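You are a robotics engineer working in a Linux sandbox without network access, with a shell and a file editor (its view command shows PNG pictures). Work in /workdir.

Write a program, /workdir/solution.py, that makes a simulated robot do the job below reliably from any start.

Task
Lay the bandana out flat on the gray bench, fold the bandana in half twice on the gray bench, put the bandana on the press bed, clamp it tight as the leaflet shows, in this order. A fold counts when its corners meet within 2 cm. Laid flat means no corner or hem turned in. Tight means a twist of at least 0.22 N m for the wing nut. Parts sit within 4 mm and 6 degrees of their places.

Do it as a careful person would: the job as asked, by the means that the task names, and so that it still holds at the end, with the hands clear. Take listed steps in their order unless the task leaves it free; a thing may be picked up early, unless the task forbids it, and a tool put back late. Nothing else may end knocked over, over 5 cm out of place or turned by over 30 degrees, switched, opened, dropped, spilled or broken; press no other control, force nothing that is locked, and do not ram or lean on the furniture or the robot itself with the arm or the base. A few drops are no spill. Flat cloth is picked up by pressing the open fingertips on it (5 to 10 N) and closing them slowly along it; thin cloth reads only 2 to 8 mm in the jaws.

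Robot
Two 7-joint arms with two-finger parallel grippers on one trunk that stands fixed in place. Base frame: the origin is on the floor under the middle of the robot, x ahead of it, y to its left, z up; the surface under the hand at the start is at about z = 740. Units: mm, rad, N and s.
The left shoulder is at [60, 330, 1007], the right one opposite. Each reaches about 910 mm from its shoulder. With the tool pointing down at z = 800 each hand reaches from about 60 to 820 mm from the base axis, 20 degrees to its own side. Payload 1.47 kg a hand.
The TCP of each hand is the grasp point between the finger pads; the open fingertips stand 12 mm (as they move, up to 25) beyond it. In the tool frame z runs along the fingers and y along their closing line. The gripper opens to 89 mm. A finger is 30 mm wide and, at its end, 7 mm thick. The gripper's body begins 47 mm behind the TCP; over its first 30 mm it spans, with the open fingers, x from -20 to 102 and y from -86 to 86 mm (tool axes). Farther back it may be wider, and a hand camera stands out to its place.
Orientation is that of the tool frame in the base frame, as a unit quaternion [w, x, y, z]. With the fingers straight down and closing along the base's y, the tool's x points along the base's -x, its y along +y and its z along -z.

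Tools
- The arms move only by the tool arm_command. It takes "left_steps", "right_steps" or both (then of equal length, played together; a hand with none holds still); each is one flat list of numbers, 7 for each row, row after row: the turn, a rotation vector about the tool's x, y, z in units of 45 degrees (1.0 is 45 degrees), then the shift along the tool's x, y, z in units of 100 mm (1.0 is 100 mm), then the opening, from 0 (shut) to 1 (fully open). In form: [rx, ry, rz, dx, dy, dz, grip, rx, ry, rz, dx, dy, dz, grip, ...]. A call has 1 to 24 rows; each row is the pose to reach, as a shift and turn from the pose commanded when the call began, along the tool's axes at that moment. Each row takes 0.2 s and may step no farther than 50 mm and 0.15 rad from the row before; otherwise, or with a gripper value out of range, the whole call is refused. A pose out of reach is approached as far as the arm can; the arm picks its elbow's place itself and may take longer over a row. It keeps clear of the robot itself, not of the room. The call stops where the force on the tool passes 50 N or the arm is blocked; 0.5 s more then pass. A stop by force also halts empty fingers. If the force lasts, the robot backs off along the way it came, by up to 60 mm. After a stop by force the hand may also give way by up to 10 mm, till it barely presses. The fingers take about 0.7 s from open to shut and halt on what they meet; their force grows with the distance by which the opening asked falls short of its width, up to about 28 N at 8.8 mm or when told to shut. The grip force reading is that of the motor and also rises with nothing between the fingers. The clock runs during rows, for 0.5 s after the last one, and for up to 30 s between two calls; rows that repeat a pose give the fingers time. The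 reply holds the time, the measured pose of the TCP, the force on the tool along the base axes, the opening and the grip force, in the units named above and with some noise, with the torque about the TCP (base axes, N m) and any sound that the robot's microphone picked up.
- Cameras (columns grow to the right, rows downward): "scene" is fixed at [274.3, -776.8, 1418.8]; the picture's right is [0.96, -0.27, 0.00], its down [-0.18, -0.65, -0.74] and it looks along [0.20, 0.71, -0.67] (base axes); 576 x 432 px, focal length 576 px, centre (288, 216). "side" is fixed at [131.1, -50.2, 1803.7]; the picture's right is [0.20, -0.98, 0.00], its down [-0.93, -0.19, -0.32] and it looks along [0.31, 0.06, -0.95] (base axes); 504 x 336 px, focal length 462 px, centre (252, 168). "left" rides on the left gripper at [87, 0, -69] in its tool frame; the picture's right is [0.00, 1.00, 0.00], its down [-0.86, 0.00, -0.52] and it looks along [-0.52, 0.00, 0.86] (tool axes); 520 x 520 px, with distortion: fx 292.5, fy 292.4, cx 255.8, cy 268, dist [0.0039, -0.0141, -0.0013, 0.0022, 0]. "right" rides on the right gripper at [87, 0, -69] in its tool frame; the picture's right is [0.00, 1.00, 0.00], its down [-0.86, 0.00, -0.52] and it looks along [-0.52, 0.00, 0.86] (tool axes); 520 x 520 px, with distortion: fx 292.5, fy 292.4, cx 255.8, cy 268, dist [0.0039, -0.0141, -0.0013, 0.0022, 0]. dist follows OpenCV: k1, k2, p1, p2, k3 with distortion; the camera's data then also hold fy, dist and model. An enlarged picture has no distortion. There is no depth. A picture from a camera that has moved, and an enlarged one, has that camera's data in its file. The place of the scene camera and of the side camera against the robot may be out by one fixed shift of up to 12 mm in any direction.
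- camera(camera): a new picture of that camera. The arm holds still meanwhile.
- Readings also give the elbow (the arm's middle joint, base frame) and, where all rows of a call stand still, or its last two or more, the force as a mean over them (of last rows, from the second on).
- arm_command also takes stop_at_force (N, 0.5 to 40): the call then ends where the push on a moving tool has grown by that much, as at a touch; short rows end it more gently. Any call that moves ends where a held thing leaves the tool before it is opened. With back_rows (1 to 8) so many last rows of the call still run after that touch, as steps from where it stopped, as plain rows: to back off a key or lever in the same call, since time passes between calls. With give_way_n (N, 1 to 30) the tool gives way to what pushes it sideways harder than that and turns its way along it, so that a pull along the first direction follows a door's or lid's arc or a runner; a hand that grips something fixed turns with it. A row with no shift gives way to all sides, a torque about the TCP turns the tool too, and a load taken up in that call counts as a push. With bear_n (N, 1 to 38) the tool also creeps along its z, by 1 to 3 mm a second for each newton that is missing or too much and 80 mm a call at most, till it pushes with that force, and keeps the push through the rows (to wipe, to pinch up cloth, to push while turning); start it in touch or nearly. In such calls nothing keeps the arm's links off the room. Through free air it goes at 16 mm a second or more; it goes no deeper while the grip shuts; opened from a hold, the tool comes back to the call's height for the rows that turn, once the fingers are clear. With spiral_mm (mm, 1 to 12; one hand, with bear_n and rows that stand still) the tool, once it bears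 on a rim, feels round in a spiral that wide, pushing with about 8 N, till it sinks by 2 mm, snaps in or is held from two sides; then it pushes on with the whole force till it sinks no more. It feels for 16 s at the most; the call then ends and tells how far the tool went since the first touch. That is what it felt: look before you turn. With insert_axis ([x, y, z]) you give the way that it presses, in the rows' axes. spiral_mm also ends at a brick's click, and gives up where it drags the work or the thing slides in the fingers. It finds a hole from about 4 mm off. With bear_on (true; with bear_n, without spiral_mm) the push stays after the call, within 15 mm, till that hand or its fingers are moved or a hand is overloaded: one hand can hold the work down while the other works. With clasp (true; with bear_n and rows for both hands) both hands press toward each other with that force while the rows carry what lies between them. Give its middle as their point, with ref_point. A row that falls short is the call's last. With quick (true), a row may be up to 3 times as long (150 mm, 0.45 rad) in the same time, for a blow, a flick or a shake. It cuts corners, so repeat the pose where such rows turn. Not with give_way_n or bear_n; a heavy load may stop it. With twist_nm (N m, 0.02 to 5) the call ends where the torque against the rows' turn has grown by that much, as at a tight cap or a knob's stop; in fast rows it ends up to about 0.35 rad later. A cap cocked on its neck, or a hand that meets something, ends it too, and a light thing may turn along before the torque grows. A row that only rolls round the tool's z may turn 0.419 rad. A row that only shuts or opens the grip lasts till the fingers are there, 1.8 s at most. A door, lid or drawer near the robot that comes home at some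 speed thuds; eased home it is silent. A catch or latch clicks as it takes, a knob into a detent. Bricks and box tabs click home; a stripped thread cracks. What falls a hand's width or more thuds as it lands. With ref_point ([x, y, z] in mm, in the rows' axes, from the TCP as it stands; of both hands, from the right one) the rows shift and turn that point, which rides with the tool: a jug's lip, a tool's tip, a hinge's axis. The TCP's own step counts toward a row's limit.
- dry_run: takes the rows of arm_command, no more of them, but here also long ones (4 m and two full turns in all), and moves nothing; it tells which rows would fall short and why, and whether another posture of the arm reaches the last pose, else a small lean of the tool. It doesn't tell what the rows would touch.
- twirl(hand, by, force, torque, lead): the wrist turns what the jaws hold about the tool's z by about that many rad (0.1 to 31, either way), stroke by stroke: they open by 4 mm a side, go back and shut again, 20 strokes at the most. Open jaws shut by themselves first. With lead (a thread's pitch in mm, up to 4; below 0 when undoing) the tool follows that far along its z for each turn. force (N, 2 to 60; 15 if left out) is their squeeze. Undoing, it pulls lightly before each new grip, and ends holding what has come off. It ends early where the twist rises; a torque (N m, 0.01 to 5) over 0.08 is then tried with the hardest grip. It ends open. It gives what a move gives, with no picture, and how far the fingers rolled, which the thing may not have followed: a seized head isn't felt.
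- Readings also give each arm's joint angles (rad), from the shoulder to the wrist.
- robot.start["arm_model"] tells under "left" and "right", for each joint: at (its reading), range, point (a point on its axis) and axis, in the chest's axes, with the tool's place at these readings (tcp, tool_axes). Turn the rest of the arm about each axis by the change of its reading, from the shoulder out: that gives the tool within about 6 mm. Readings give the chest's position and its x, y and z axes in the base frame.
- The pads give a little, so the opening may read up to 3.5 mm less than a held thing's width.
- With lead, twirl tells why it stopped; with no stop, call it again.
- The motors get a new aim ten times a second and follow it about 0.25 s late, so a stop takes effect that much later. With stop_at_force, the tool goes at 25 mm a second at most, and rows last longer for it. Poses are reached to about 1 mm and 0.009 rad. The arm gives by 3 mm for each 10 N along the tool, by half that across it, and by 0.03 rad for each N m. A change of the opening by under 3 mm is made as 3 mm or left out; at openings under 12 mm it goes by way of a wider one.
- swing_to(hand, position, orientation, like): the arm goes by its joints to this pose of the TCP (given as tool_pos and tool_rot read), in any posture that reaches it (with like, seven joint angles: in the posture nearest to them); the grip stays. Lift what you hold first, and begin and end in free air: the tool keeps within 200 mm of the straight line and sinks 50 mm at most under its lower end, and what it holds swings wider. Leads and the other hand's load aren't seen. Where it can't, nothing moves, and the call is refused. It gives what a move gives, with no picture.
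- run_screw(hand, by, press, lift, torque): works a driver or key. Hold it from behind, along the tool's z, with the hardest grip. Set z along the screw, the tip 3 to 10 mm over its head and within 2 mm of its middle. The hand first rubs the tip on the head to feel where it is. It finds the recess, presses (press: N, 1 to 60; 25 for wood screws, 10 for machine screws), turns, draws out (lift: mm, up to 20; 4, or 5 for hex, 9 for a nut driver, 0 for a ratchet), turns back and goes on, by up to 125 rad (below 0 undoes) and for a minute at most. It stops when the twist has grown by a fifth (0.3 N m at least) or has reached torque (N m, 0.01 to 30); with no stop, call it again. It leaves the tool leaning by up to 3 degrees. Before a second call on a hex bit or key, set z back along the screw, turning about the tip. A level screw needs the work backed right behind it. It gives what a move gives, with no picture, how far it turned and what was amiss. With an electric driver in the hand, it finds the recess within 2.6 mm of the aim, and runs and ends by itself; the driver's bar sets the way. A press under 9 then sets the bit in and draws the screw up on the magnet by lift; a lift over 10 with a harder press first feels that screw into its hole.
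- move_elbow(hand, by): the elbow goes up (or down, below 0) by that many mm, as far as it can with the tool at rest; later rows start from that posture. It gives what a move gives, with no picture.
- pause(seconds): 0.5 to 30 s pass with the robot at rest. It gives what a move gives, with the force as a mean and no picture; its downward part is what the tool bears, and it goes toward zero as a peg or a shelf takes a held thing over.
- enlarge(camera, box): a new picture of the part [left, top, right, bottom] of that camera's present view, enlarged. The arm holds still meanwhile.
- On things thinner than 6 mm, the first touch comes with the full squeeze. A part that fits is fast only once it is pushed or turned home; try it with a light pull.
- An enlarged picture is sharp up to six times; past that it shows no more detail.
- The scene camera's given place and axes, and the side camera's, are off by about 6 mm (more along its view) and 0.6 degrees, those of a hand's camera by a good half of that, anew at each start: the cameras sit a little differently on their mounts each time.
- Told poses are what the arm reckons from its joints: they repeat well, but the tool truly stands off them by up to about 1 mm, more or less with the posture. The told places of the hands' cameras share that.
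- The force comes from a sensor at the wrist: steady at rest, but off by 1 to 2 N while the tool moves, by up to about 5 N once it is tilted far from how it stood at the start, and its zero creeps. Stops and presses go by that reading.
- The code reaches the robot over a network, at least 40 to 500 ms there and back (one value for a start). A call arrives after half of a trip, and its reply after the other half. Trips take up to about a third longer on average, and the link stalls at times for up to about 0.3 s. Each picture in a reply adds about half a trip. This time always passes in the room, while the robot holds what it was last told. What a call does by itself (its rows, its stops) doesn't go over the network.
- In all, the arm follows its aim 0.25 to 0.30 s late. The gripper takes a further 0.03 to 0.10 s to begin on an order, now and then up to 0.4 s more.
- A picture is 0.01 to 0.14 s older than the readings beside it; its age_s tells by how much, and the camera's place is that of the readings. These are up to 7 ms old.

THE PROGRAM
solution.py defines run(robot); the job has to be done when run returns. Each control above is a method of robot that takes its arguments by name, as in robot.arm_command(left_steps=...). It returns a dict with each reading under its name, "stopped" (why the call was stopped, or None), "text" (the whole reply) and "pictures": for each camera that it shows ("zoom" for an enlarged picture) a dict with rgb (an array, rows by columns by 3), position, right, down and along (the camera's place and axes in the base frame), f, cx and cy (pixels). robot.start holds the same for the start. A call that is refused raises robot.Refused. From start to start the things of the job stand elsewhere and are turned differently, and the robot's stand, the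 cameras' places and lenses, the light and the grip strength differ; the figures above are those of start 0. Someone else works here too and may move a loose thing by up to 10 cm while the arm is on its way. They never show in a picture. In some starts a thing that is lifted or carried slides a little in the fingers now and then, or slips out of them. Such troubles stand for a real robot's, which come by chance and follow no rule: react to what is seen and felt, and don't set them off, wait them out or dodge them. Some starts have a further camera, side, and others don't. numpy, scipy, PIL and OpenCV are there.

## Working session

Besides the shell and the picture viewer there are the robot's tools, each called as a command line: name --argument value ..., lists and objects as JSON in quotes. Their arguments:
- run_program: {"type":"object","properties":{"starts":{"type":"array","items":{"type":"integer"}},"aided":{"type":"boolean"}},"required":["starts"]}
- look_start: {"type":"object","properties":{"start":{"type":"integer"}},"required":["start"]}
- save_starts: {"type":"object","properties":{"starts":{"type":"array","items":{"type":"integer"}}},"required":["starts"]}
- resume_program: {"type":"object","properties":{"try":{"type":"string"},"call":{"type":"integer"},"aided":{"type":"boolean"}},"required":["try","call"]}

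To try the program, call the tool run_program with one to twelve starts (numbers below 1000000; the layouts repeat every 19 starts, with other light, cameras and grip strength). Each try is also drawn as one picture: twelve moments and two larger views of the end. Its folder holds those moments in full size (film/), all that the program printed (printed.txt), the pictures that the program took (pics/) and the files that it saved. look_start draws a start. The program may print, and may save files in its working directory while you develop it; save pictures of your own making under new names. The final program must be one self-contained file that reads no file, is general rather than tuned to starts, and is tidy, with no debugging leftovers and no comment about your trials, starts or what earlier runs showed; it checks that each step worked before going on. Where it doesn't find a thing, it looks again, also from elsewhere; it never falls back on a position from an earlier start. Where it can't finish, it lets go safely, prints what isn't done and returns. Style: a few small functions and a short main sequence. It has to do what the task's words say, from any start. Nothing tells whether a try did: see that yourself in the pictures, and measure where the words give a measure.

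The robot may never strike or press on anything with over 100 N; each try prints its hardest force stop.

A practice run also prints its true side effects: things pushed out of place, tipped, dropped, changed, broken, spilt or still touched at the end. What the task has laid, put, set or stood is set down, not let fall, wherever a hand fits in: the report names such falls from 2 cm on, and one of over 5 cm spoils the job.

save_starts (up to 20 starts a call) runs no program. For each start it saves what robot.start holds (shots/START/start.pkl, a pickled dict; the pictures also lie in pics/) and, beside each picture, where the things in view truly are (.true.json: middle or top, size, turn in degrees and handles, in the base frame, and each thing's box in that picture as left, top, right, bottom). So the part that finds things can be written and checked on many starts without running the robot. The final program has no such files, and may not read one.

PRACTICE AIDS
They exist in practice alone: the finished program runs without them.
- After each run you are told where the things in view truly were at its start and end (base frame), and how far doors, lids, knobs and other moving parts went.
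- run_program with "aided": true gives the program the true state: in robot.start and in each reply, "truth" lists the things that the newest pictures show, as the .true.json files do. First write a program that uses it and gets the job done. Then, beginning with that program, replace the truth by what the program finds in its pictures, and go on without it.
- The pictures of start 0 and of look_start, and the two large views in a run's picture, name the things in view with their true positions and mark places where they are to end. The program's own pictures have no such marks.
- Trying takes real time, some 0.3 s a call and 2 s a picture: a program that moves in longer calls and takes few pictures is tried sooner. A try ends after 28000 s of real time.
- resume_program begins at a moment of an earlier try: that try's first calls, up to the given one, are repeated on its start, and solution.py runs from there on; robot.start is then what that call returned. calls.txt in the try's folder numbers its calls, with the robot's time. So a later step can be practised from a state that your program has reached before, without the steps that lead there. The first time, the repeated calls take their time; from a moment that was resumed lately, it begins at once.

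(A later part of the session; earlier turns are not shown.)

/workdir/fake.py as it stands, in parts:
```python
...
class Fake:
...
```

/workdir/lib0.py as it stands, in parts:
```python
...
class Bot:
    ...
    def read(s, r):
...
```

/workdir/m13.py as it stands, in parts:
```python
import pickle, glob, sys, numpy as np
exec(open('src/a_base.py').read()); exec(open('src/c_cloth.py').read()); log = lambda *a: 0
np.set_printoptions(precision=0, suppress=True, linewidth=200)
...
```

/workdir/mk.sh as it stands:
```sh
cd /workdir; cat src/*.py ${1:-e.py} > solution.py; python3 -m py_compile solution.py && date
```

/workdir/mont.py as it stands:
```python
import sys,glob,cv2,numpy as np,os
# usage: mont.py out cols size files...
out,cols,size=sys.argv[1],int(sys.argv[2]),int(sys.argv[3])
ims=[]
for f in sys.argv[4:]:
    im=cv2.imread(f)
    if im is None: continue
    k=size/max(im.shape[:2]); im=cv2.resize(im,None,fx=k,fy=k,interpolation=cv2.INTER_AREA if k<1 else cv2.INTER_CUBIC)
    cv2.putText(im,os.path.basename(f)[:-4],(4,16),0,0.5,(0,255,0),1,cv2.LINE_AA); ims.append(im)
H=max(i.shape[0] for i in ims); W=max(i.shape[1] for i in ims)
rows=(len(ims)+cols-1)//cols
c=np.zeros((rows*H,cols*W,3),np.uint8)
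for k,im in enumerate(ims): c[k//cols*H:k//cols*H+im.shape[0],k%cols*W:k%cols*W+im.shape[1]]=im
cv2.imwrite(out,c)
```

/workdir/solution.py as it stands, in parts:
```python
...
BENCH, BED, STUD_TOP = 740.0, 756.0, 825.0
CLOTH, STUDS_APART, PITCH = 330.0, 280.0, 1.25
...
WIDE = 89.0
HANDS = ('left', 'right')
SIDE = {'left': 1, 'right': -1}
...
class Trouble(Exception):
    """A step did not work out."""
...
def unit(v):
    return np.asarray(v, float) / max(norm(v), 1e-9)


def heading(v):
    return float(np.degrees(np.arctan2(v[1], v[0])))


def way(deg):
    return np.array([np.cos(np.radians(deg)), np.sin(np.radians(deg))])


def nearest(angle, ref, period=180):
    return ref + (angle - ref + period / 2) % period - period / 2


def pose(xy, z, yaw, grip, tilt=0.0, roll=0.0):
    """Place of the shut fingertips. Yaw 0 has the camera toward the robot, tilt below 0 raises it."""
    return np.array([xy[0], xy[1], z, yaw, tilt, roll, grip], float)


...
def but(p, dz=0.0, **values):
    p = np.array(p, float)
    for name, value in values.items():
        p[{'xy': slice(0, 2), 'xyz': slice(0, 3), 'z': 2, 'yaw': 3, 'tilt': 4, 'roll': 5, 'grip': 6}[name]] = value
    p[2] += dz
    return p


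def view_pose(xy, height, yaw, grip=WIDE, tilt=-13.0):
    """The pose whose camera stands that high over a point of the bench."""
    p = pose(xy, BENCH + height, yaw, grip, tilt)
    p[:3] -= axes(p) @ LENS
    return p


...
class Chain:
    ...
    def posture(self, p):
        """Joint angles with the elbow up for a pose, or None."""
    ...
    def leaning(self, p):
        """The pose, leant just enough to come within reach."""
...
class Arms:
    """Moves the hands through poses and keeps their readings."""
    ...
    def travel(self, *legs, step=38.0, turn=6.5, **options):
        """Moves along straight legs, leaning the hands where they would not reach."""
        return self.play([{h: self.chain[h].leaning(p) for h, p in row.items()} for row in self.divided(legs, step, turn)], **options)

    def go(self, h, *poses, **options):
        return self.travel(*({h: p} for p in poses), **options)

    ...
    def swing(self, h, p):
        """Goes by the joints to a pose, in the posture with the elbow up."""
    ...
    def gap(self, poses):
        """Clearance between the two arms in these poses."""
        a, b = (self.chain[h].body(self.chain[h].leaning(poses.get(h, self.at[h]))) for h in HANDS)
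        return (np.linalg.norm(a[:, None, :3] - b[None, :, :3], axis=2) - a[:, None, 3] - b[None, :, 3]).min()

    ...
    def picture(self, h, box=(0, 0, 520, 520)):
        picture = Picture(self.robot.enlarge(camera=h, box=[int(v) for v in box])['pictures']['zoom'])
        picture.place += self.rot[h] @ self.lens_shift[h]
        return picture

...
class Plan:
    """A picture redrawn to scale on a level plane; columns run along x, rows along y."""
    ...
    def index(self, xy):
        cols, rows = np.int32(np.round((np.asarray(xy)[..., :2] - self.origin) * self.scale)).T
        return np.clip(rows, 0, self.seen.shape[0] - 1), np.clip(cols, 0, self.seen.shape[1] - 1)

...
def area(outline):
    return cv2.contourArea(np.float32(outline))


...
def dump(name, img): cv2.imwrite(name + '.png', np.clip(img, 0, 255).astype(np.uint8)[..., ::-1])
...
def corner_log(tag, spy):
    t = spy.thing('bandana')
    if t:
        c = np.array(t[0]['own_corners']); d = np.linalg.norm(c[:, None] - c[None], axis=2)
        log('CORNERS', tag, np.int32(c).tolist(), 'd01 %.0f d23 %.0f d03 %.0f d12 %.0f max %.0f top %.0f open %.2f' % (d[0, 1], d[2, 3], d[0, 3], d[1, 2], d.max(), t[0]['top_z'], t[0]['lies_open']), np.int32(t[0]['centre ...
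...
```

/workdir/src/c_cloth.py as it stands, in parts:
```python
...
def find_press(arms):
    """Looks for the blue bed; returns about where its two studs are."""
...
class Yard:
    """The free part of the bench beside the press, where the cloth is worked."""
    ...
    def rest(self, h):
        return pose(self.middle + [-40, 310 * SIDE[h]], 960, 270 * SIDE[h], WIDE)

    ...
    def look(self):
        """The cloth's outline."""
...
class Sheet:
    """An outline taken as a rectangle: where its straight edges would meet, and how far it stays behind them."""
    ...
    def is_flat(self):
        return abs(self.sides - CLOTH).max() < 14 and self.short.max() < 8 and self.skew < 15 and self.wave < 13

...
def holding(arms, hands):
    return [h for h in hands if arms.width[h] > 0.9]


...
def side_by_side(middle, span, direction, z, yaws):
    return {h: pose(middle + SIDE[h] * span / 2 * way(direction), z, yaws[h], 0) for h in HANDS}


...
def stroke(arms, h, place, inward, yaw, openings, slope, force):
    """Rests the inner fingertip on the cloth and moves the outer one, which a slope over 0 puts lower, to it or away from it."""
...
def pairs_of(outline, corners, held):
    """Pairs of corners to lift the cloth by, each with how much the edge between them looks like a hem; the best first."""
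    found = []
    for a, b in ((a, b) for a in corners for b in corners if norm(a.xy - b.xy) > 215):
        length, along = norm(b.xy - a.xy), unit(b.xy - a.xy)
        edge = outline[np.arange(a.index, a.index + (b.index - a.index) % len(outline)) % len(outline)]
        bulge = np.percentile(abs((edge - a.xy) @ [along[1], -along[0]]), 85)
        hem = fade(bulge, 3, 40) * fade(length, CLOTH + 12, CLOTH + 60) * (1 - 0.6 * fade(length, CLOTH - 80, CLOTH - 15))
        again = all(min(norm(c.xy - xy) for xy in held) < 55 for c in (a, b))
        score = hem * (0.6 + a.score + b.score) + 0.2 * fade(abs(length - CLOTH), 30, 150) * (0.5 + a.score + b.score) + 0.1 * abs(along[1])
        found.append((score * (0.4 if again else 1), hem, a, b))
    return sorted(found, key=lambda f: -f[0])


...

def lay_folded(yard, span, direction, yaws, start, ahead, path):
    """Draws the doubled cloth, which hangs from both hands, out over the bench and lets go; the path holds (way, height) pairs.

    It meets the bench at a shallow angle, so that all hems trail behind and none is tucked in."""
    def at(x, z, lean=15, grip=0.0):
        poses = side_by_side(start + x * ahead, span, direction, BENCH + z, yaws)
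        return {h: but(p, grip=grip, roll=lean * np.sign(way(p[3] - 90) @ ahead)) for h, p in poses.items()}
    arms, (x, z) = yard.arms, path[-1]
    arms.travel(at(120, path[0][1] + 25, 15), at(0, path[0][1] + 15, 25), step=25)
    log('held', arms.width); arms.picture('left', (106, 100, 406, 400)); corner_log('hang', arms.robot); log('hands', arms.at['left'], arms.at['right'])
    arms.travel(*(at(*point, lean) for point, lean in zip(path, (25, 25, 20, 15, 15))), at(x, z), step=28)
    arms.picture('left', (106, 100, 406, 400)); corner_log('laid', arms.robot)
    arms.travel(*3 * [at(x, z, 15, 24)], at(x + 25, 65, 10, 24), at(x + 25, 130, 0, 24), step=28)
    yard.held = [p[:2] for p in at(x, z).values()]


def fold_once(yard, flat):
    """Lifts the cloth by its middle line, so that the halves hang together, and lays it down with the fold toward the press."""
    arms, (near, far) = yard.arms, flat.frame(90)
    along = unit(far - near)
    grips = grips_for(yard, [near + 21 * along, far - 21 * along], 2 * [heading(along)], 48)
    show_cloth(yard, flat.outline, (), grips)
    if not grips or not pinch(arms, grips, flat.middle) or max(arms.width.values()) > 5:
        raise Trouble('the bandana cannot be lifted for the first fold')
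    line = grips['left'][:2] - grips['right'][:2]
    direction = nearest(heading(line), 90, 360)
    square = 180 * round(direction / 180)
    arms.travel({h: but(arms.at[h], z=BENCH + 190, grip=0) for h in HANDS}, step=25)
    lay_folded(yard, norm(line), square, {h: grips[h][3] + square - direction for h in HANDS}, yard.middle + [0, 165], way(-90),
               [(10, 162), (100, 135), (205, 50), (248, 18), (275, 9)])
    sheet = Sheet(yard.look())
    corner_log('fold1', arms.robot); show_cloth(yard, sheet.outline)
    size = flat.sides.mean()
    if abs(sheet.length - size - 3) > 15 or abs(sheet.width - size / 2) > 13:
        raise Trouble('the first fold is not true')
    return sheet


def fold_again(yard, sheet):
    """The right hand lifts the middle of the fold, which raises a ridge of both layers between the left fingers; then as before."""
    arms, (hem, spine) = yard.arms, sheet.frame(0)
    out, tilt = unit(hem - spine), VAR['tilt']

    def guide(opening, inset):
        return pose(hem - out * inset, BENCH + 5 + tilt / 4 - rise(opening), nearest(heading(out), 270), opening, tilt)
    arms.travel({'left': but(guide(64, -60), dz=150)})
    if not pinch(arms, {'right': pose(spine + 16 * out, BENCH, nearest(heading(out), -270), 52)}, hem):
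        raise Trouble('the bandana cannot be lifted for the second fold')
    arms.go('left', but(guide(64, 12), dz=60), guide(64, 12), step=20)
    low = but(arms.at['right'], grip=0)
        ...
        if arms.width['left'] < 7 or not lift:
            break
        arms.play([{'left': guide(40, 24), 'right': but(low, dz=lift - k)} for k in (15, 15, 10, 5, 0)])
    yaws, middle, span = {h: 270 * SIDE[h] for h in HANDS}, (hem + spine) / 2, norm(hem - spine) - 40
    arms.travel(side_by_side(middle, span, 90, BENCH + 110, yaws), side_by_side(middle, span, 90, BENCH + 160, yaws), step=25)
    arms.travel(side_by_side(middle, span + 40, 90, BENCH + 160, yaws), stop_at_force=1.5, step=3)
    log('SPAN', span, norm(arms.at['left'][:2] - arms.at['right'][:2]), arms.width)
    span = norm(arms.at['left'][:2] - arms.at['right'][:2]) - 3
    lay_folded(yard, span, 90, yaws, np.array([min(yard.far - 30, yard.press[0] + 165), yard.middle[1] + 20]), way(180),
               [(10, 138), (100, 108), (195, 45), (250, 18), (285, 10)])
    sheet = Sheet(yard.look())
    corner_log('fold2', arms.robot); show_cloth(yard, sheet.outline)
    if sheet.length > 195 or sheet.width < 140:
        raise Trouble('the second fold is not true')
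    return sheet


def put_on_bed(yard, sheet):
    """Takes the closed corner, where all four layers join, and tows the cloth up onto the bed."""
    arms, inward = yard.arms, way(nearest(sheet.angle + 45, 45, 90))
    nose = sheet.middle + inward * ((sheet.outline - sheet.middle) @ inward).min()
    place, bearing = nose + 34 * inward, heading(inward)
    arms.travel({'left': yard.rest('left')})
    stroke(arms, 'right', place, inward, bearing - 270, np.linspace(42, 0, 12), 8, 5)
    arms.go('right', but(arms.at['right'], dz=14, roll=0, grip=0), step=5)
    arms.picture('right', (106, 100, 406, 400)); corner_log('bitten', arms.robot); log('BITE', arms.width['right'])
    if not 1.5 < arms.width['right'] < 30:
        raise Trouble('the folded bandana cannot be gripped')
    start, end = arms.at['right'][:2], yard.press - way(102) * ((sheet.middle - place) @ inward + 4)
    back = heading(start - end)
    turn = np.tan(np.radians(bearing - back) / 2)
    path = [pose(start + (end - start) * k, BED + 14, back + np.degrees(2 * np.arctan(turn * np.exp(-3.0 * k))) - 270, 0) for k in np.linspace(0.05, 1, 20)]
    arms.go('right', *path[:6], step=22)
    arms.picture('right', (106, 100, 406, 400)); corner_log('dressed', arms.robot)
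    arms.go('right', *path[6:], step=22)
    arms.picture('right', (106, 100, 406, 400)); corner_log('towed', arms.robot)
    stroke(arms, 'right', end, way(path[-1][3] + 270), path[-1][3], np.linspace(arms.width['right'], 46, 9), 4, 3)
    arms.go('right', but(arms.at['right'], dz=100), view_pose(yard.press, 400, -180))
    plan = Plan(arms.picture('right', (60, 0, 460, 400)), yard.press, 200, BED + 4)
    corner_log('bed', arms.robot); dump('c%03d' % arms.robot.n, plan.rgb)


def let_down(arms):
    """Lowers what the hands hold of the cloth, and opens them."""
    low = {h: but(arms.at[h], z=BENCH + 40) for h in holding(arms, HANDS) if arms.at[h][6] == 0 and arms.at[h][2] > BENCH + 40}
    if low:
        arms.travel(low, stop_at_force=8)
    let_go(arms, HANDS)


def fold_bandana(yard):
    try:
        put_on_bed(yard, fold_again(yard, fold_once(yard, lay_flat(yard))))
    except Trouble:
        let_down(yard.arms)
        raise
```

View /workdir/v/a.png

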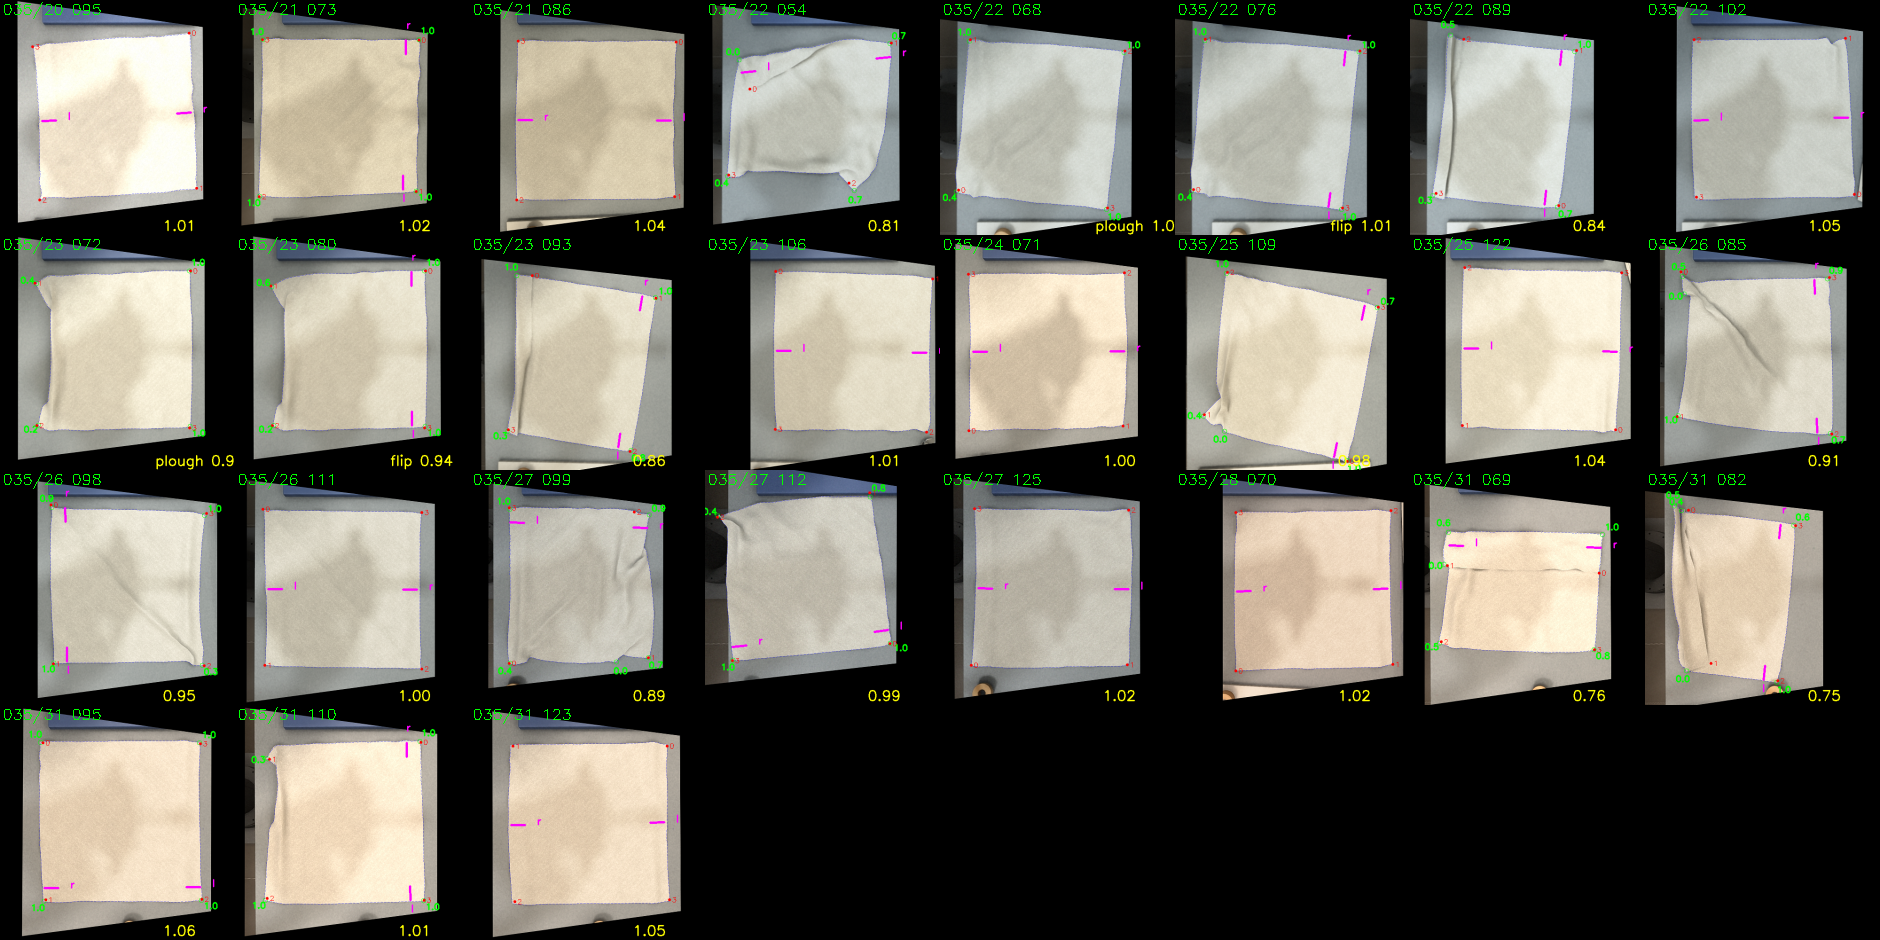

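```bash
cd /workdir; for d in $(ls -dv runs/035_*); do grep -B1 -E '^CORNERS (look|fold1|fold2)' $d/log.txt | grep -v '^--' | paste - - | awk -v d=${d#runs/035_start} '{a=$6; if (a>0.97 || $0 ~ /fold[12]/) print d, $0}' | sed -E 's/\[\[.*\]\]//; s/SHEET//; s/CORNERS//' | cut -c1-175; done
```

```text
19  box 339 339 area 1.018 short [ 5.  2.  2. 25.] sides [334. 330. 334. 332.] skew 14 wave 7	 look  d01 332 d23 305 d03 290 d12 335 max 477 top 751 open 1.00 [417 -26 741]
19  box 341 334 area 1.007 short [ 3.  2.  2. 22.] sides [337. 329. 328. 320.] skew 18 wave 9	 look  d01 335 d23 294 d03 285 d12 335 max 475 top 752 open 0.99 [417 -25 741]
19  box 339 334 area 1.017 short [5. 1. 2. 4.] sides [333. 328. 334. 331.] skew 9 wave 2	 look  d01 333 d23 330 d03 329 d12 329 max 468 top 748 open 1.00 [423 -26 741]
19  box 336 171 area 0.519 short [3. 2. 2. 4.] sides [336. 167. 332. 170.] skew 0 wave 3	 fold1  d01 336 d23 332 d03 4 d12 4 max 336 top 750 open 0.49 [430 -65 742]
19  box 174 172 area 0.263 short [ 3.  1.  5. 10.] sides [160. 171. 178. 168.] skew 3 wave 6	 fold2  d01 9 d23 16 d03 2 d12 8 max 17 top 760 open 0.26 [347   4 743]
20  box 339 336 area 1.007 short [2. 0. 2. 1.] sides [332. 329. 336. 328.] skew 10 wave 4	 look  d01 329 d23 323 d03 331 d12 332 max 470 top 751 open 0.97 [425  73 742]
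20  box 343 173 area 0.522 short [5. 2. 2. 2.] sides [342. 170. 334. 162.] skew 5 wave 5	 fold1  d01 6 d23 9 d03 333 d12 334 max 339 top 756 open 0.50 [429  36 742]
20  box 178 174 area 0.270 short [7. 2. 6. 9.] sides [169. 172. 179. 169.] skew 9 wave 3	 fold2  d01 10 d23 17 d03 10 d12 14 max 17 top 778 open 0.26 [368  96 747]
21  box 342 339 area 1.018 short [3. 5. 2. 4.] sides [337. 339. 337. 325.] skew 21 wave 5	 look  d01 321 d23 334 d03 332 d12 333 max 475 top 750 open 0.97 [441 125 741]
21  box 342 340 area 1.041 short [5. 2. 1. 3.] sides [338. 340. 336. 338.] skew 6 wave 5	 look  d01 328 d23 338 d03 335 d12 335 max 476 top 748 open 0.99 [485 131 741]
21  box 343 172 area 0.531 short [ 5.  2.  3. 12.] sides [342. 171. 339. 170.] skew 5 wave 2	 fold1  d01 5 d23 4 d03 336 d12 335 max 340 top 756 open 0.51 [469  85 742]
21  box 178 171 area 0.261 short [ 4.  3.  0. 13.] sides [174. 163. 168. 172.] skew 11 wave 3	 fold2  d01 5 d23 12 d03 9 d12 6 max 12 top 765 open 0.26 [399 153 744]
22  box 342 332 area 1.009 short [11.  0.  2.  1.] sides [327. 330. 337. 330.] skew 18 wave 6	 look  d01 321 d23 335 d03 318 d12 329 max 461 top 753 open 0.96 [429  35 742]
22  box 341 333 area 1.011 short [11.  0.  2.  1.] sides [327. 330. 337. 330.] skew 16 wave 5	 look  d01 320 d23 335 d03 318 d12 329 max 461 top 753 open 0.96 [429  35 742]
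22  box 346 341 area 1.047 short [3. 4. 4. 3.] sides [328. 335. 341. 341.] skew 12 wave 5	 look  d01 333 d23 335 d03 335 d12 321 max 473 top 752 open 1.00 [491  26 741]
22  box 343 172 area 0.530 short [0. 1. 3. 4.] sides [339. 172. 341. 170.] skew 3 wave 2	 fold1  d01 3 d23 3 d03 333 d12 335 max 335 top 748 open 0.49 [473 -13 741]
22  box 176 173 area 0.268 short [3. 0. 1. 3.] sides [172. 164. 172. 174.] skew 3 wave 3	 fold2  d01 5 d23 13 d03 21 d12 4 max 21 top 758 open 0.26 [396  52 743]
23  box 339 336 area 1.014 short [5. 5. 5. 5.] sides [341. 333. 331. 330.] skew 4 wave 4	 look  d01 334 d23 321 d03 335 d12 326 max 469 top 747 open 0.98 [493  74 741]
23  box 339 170 area 0.521 short [1. 2. 4. 5.] sides [335. 167. 340. 169.] skew 1 wave 2	 fold1  d01 334 d23 329 d03 7 d12 4 max 335 top 752 open 0.49 [430  36 742]
23  box 172 170 area 0.259 short [4. 3. 1. 3.] sides [170. 161. 169. 170.] skew 4 wave 3	 fold2  d01 3 d23 55 d03 52 d12 2 max 55 top 765 open 0.26 [372 101 744]
24  box 337 335 area 1.003 short [5. 1. 4. 3.] sides [329. 322. 329. 334.] skew 4 wave 8	 look  d01 328 d23 332 d03 332 d12 325 max 471 top 748 open 0.99 [408 123 741]
24  box 336 168 area 0.508 short [2. 2. 1. 3.] sides [336. 161. 330. 169.] skew 8 wave 2	 fold1  d01 327 d23 332 d03 4 d12 6 max 333 top 748 open 0.49 [428  86 741]
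24  box 177 170 area 0.258 short [ 3.  4.  1. 20.] sides [160. 166. 180. 168.] skew 8 wave 7	 fold2  d01 22 d23 29 d03 26 d12 35 max 55 top 765 open 0.26 [363 149 746]
25  box 342 337 area 0.978 short [1. 1. 5. 3.] sides [318. 333. 337. 309.] skew 39 wave 14	 look  d01 315 d23 328 d03 330 d12 306 max 470 top 769 open 0.93 [422 102 742]
25  box 344 339 area 1.045 short [1. 1. 3. 2.] sides [335. 338. 341. 326.] skew 2 wave 4	 look  d01 325 d23 334 d03 334 d12 335 max 471 top 752 open 0.99 [459  67 741]
25  box 341 172 area 0.529 short [2. 1. 1. 2.] sides [337. 167. 340. 170.] skew 0 wave 4	 fold1  d01 331 d23 335 d03 5 d12 5 max 336 top 750 open 0.49 [431  37 742]
25  box 184 175 area 0.276 short [ 3.  0.  3. 17.] sides [161. 171. 189. 176.] skew 6 wave 5	 fold2  d01 33 d23 15 d03 9 d12 14 max 33 top 766 open 0.27 [369  99 744]
26  box 336 334 area 1.004 short [2. 0. 4. 1.] sides [330. 331. 333. 330.] skew 8 wave 3	 look  d01 330 d23 332 d03 336 d12 332 max 477 top 747 open 0.99 [448  77 741]
26  box 338 169 area 0.514 short [1. 3. 0. 1.] sides [337. 166. 331. 166.] skew 4 wave 3	 fold1  d01 9 d23 7 d03 335 d12 335 max 339 top 754 open 0.50 [471  35 742]
26  box 171 170 area 0.255 short [2. 3. 4. 1.] sides [164. 168. 167. 166.] skew 8 wave 4	 fold2  d01 43 d23 9 d03 6 d12 44 max 44 top 757 open 0.26 [407 103 743]
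27  box 341 332 area 0.987 short [3. 1. 5. 2.] sides [306. 321. 338. 318.] skew 5 wave 11	 look  d01 323 d23 305 d03 337 d12 326 max 460 top 757 open 0.95 [469 149 742]
27  box 341 339 area 1.021 short [2. 3. 0. 1.] sides [333. 335. 329. 328.] skew 6 wave 6	 look  d01 332 d23 328 d03 332 d12 328 max 470 top 750 open 0.98 [498 175 741]
27  box 343 173 area 0.523 short [ 2. 14.  5.  1.] sides [339. 167. 338. 170.] skew 6 wave 4	 fold1  d01 331 d23 332 d03 5 d12 5 max 336 top 756 open 0.49 [509 136 742]
27  box 176 172 area 0.256 short [ 9.  1.  3. 17.] sides [168. 159. 170. 174.] skew 5 wave 7	 fold2  d01 9 d23 8 d03 10 d12 7 max 12 top 761 open 0.26 [435 201 744]
28  box 338 338 area 1.017 short [2. 2. 4. 6.] sides [338. 327. 334. 335.] skew 7 wave 4	 look  d01 333 d23 327 d03 330 d12 326 max 472 top 758 open 0.99 [474 129 741]
28  box 339 170 area 0.514 short [6. 2. 1. 1.] sides [340. 168. 331. 167.] skew 2 wave 2	 fold1  d01 334 d23 334 d03 8 d12 5 max 339 top 748 open 0.51 [432  85 741]
28  box 175 172 area 0.263 short [10.  3.  1.  2.] sides [177. 164. 165. 175.] skew 3 wave 7	 fold2  d01 30 d23 22 d03 17 d12 6 max 35 top 758 open 0.26 [359 149 744]
31  box 345 344 area 1.065 short [2. 4. 4. 4.] sides [339. 344. 336. 344.] skew 3 wave 5	 look  d01 334 d23 331 d03 335 d12 332 max 474 top 747 open 0.99 [519 122 741]
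31  box 344 341 area 1.010 short [8. 1. 1. 3.] sides [337. 308. 340. 343.] skew 20 wave 11	 look  d01 324 d23 334 d03 336 d12 296 max 466 top 758 open 0.95 [494 125 742]
31  box 344 342 area 1.050 short [4. 1. 5. 3.] sides [342. 329. 342. 334.] skew 3 wave 8	 look  d01 328 d23 329 d03 327 d12 331 max 467 top 749 open 0.98 [515 127 741]
31  box 345 174 area 0.535 short [3. 0. 6. 3.] sides [342. 172. 342. 170.] skew 5 wave 4	 fold1  d01 336 d23 333 d03 7 d12 2 max 338 top 752 open 0.50 [515  85 741]
31  box 184 179 area 0.283 short [ 3.  2.  4. 19.] sides [162. 169. 191. 181.] skew 3 wave 6	 fold2  d01 24 d23 24 d03 9 d12 9 max 31 top 773 open 0.27 [419 153 745]
```

```bash
cd /workdir; grep -A14 'CORNERS fold2' runs/035_start31/log.txt | cut -c1-200; n=$(grep -B1 'CORNERS bitten' runs/035_start31/log.txt | head -1 | cut -d' ' -f1); python3 mont.py v/a.png 6 300 runs/035_start31/p$n.png $(for d in $(ls -dv runs/035_*); do k=$(grep -B1 'CORNERS bed' $d/log.txt | head -1 | cut -d' ' -f1); [ -n "$k" ] && echo $d/c$k.png; done)
```

```text
CORNERS fold2 [[485, 248, 741], [461, 247, 742], [454, 253, 741], [477, 245, 743]] d01 24 d23 24 d03 9 d12 9 max 31 top 773 open 0.27 [419 153 745]
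157 arm_c 396.4 1711s  l[469.1, 436.1, 985.9] F[-0.4, -0.1, 0.3] T0.01 w88.7 q[-0.3 -0.9  1.5] e1299 
158 arm_c 400.0 1717s  r[365.1, 58.2, 781.4] F[-0.3, -0.5, 0.5] T0.0 w42.4 q[0.3 0.3 1.5] e1267 
159 arm_c 402.2 1729s {'stop_at_force': 3} r[365.7, 58.6, 770.2] F[0.1, -0.4, 2.4] T0.01 w42.4 q[0.4 0.3 1.6] e1262 stopped in row 8 (right hand): the force on the tool changed by as much as was asked
160 arm_c 406.3 1754s {'bear_n': 5} r[374.0, 72.9, 771.7] F[0.0, -1.0, 4.9] T0.0 w1.5 q[0.4 0.3 1.6] e1256 
STROKE right touch 750.7 [ 375.9   76.   747.  -209.5   -0.2   -8.3    0. ] 1.5 [ 0.  -1.   4.9]
161 arm_c 407.5 1762s  r[375.5, 76.3, 783.8] F[-0.2, 0.5, 0.7] T0.02 w1.5 q[0.4 0.3 1.6] e1250 
162 pic r
CORNERS bitten [[485, 241, 741], [460, 244, 742], [453, 250, 741], [476, 239, 744]] d01 25 d23 26 d03 10 d12 9 max 33 top 772 open 0.26 [418 148 745]
BITE 1.5
163 arm_c 410.4 1775s  l[469.2, 435.6, 986.0] F[-0.5, 0.1, 0.4] T0.01 w29.6 q[-0.3 -0.9  1.5] e1299 r[375.1, 76.5, 895.9] F[-0.1, 0.5, 0.6] T0.0 w29.6 q[0.2 0.3 1.5] e1280 
TROUBLE the folded bandana cannot be gripped
164 arm_c 414.4 1779s  l[440.5, 125.1, 1173.5] F[-0.1, 0.1, 0.1] T-0.03 w88.7 q[-0.3 -0.4  0.7] e1299 r[471.2, -185.4, 984.8] F[-0.1, 0.4, 0.6] T0.01 w88.3 q[-0.1  0.1  1.9] e1303 
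165 pic l
166 pic l
```

View /workdir/v/a.png

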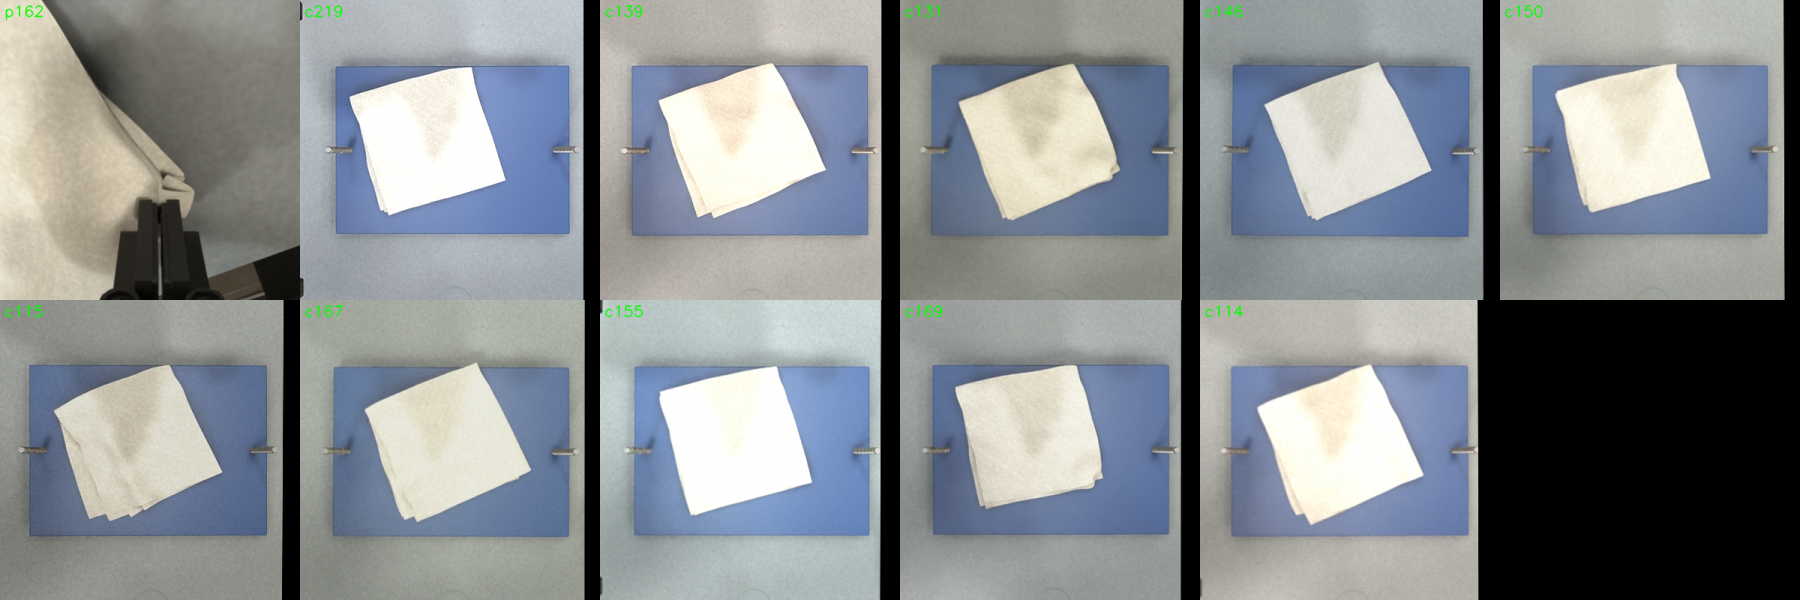

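```bash
cd /workdir; cp src/c_cloth.py c_cloth_035.py; python3 - <<'E'
import re
s=open('src/c_cloth.py').read()
a=s.index('def lay_folded'); b=s.index('def fold_once')
s=s[:a]+'''def lay_folded(yard, span, direction, yaws, start, ahead, path, release=True):
    """Draws the doubled cloth, which hangs from both hands, out over the bench and lets go; the path holds way, height and lean."""
    def at(x, z, lean, grip=0.0):
        poses = side_by_side(start + x * ahead, span, direction, BENCH + z, yaws)
        return {h: but(p, grip=grip, roll=lean * np.sign(way(p[3] - 90) @ ahead)) for h, p in poses.items()}
    arms, (x, z, lean) = yard.arms, path[-1]
    arms.travel(at(120, path[0][1] + 10, 15), at(*path[0]), step=25)
    log('held', arms.width); arms.picture('left', (106, 100, 406, 400)); corner_log('hang', arms.robot); log('hands', arms.at['left'], arms.at['right'])
    arms.travel(*(at(*point) for point in path[1:]), at(*path[-1]), step=26)
    arms.picture('left', (106, 100, 406, 400)); corner_log('laid' if release is True else 'x' + release, arms.robot); log('hands', arms.at['left'], arms.at['right'])
    if release is not True:
        return arms.travel(at(x - 60, 170, 15), step=28)
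    arms.travel(*3 * [at(x, z, lean, 24)], at(x + 25, 65, lean - 5, 24), at(x + 25, 130, 0, 24), step=28)
    yard.held = [p[:2] for p in at(x, z, 0).values()]


'''+s[b:]
s=s.replace("[(10, 162), (100, 135), (205, 50), (248, 18), (275, 9)])","[(0, 177, 25), (10, 162, 25), (100, 135, 25), (205, 50, 20), (248, 18, 15), (275, 9, 15)])")
s=s.replace("out, tilt = unit(hem - spine), VAR['tilt']","out, tilt = unit(hem - spine), 20")
a=s.index("    lay_folded(yard, span, 90, yaws, np.array([min(yard.far - 30"); b=s.index("    sheet = Sheet(yard.look())\n    corner_log('fold2'")
s=s[:a]+'''    gap, start = min(yard.edge - 175, 55), np.array([yard.edge, yard.press[1] + 255])
    for k, name in enumerate(VAR['order']):
        lean = {'A': 35, 'B': 15, 'C': 25}[name]
        path = [(-gap, 168, 30), (-gap, 120, 30), (-gap + 5, 62, 30), (-8, 30, 30), (40, 20, lean), (150, 14, lean), (180, 10, lean)]
        if name == 'C':
            path = [(-20, 165, 30), (-10, 135, 30), (140, 108, 25), (230, 55, 20), (290, 20, 15), (310, 10, 15)]
        lay_folded(yard, span, 90, yaws, start, way(0), path, k == len(VAR['order']) - 1 or name)
'''+s[b:]
a=s.index('def put_on_bed'); b=s.index('def let_down')
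s=s[:a]+'''def put_on_bed(yard, sheet):
    """Takes the closed corner, where all four layers join, and tows the cloth up onto the bed."""
    arms, inward = yard.arms, way(nearest(sheet.angle + 45, 130, 90))
    nose = sheet.middle + inward * ((sheet.outline - sheet.middle) @ inward).min()
    place, bearing = nose + 34 * inward, heading(inward)
    arms.travel({'left': yard.rest('left')})
    stroke(arms, 'right', place, inward, bearing - 270, np.linspace(42, 0, 12), 8, 5)
    arms.go('right', but(arms.at['right'], dz=14, roll=0, grip=0), step=5)
    arms.picture('right', (106, 100, 406, 400)); corner_log('bitten', arms.robot); log('BITE', arms.width['right'])
    if not holding(arms, ['right']):
        raise Trouble('the folded bandana cannot be gripped')
    start = arms.at['right'][:2]
    end = yard.press - 84 * unit(start - yard.press + [-28, 79])
    back = heading(start - end)
    path = [pose(start + (end - start) * k, BED + 14, back + (bearing - back) * np.exp(-3 * k) - 270, 0) for k in np.linspace(0.05, 1, 14)]
    arms.go('right', *path, step=24)
    stroke(arms, 'right', end, way(back), path[-1][3], np.linspace(arms.width['right'], 46, 9), 4, 3)
    arms.go('right', but(arms.at['right'], dz=100), view_pose(yard.press, 400, -180))
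    plan = Plan(arms.picture('right', (60, 0, 460, 400)), yard.press, 200, BED + 4)
    corner_log('bed', arms.robot); dump('c%03d' % arms.robot.n, plan.rgb); log('press', yard.press, back)


'''+s[b:]
s=s.replace("return abs(self.sides - CLOTH).max() < 14 and self.short.max() < 8 and self.skew < 15 and self.wave < 13",
"return self.sides.min() > CLOTH - 12 and np.ptp(self.sides) < 16 and self.short.max() < 8 and self.skew < 15 and self.wave < 13")
s=s.replace("""        found.append((score * (0.4 if again else 1), hem, a, b))""","""        turned_in = length < CLOTH - 14 and area(outline) > 0.8 * CLOTH ** 2
        found.append((score * (0.4 if again else 0.55 if turned_in else 1), hem, a, b))""")
open('src/c_cloth.py','w').write(s)
E
cat > e.py <<'E'
CAP = 2400; VAR = {}
def job(robot):
    n = int(robot.start['left_tool_pos'][2] * 10); arms = Arms(robot)
    for h in HANDS: arms.swing(h, pose((420, 300 * SIDE[h]), 1050, 180 * SIDE[h], WIDE))
    press = np.mean(find_press(arms), axis=0)
    VAR.update(order=('ABCA', 'BCAB', 'ACBA')[n % 3]); log('VAR', n, VAR)
    fold_bandana(Yard(arms, press))
E
./mk.sh; cat > t2.py <<'E'
exec(open('solution.py').read())
from fake import Fake
log=lambda *a:None
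def at(start,ahead,span,direction,yaws,x,z,lean=25):
    poses = side_by_side(start + x * ahead, span, direction, BENCH + z, yaws)
    return {h: but(p, roll=lean * np.sign(way(p[3] - 90) @ ahead)) for h, p in poses.items()}
for i,press in [(0,(433,-335)),(5,(433,-185)),(2,(483,-185)),(14,(483,-335)),(8,(533,-135)),(11,(533,-285)),(12,(533,-185))]:
    arms=Arms(Fake(i)); yard=Yard(arms,np.array(press,float)); out=[]; edge=press[0]-225; gap=min(edge-175,55)
    def rep(ps): return (round(arms.gap(ps)), [int(abs(arms.chain[h].leaning(p)-p)[4:6].max()) for h,p in ps.items()], [round(arms.chain[h].posture(arms.chain[h].leaning(p))[6],1) for h,p in ps.items()])
    print(press,[rep(at(np.array([edge,press[1]+255]),way(0),150,90,{'left':270,'right':-270},*q)) for q in [(120,178,15),(-gap, 168, 30), (-gap + 5, 62, 30), (-8, 30, 30), (180, 10, 35),(310,10,15)]])
E
python3 t2.py | sed 's/np.float64//g'
```

```text
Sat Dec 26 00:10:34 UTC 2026
(433, -335) [(40, [0, 0], [(2.3), (2.0)]), (40, [0, 0], [(2.3), (2.1)]), (40, [0, 0], [(2.2), (2.0)]), (40, [0, 0], [(2.1), (1.9)]), (40, [0, 0], [(2.0), (1.8)]), (40, [0, 0], [(2.1), (1.8)])]
(433, -185) [(40, [0, 0], [(2.0), (2.3)]), (40, [0, 0], [(2.1), (2.3)]), (40, [0, 0], [(2.0), (2.2)]), (40, [0, 0], [(1.9), (2.1)]), (40, [0, 0], [(1.8), (2.0)]), (40, [0, 0], [(1.8), (2.0)])]
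(483, -185) [(40, [0, 0], [(2.0), (2.2)]), (40, [0, 0], [(2.1), (2.3)]), (40, [0, 0], [(2.0), (2.2)]), (40, [0, 0], [(1.9), (2.1)]), (40, [0, 0], [(1.8), (2.0)]), (40, [0, 0], [(1.8), (2.0)])]
(483, -335) [(40, [0, 0], [(2.2), (2.0)]), (40, [0, 0], [(2.3), (2.0)]), (40, [0, 0], [(2.2), (1.9)]), (40, [0, 0], [(2.1), (1.9)]), (40, [0, 0], [(2.0), (1.8)]), (40, [0, 0], [(2.0), (1.8)])]
(533, -135) [(40, [0, 0], [(1.8), (2.2)]), (40, [0, 0], [(1.9), (2.3)]), (40, [0, 0], [(1.8), (2.2)]), (40, [0, 0], [(1.8), (2.1)]), (40, [0, 0], [(1.7), (2.1)]), (47, [0, 4], [(1.8), (2.1)])]
(533, -285) [(40, [0, 0], [(2.1), (2.0)]), (40, [0, 0], [(2.2), (2.1)]), (40, [0, 0], [(2.1), (2.0)]), (40, [0, 0], [(2.0), (1.9)]), (40, [0, 0], [(1.9), (1.9)]), (40, [0, 0], [(2.0), (1.9)])]
(533, -185) [(40, [0, 0], [(1.9), (2.2)]), (40, [0, 0], [(2.0), (2.2)]), (40, [0, 0], [(1.9), (2.1)]), (40, [0, 0], [(1.9), (2.1)]), (40, [0, 0], [(1.8), (2.0)]), (42, [0, 1], [(1.8), (2.0)])]
```

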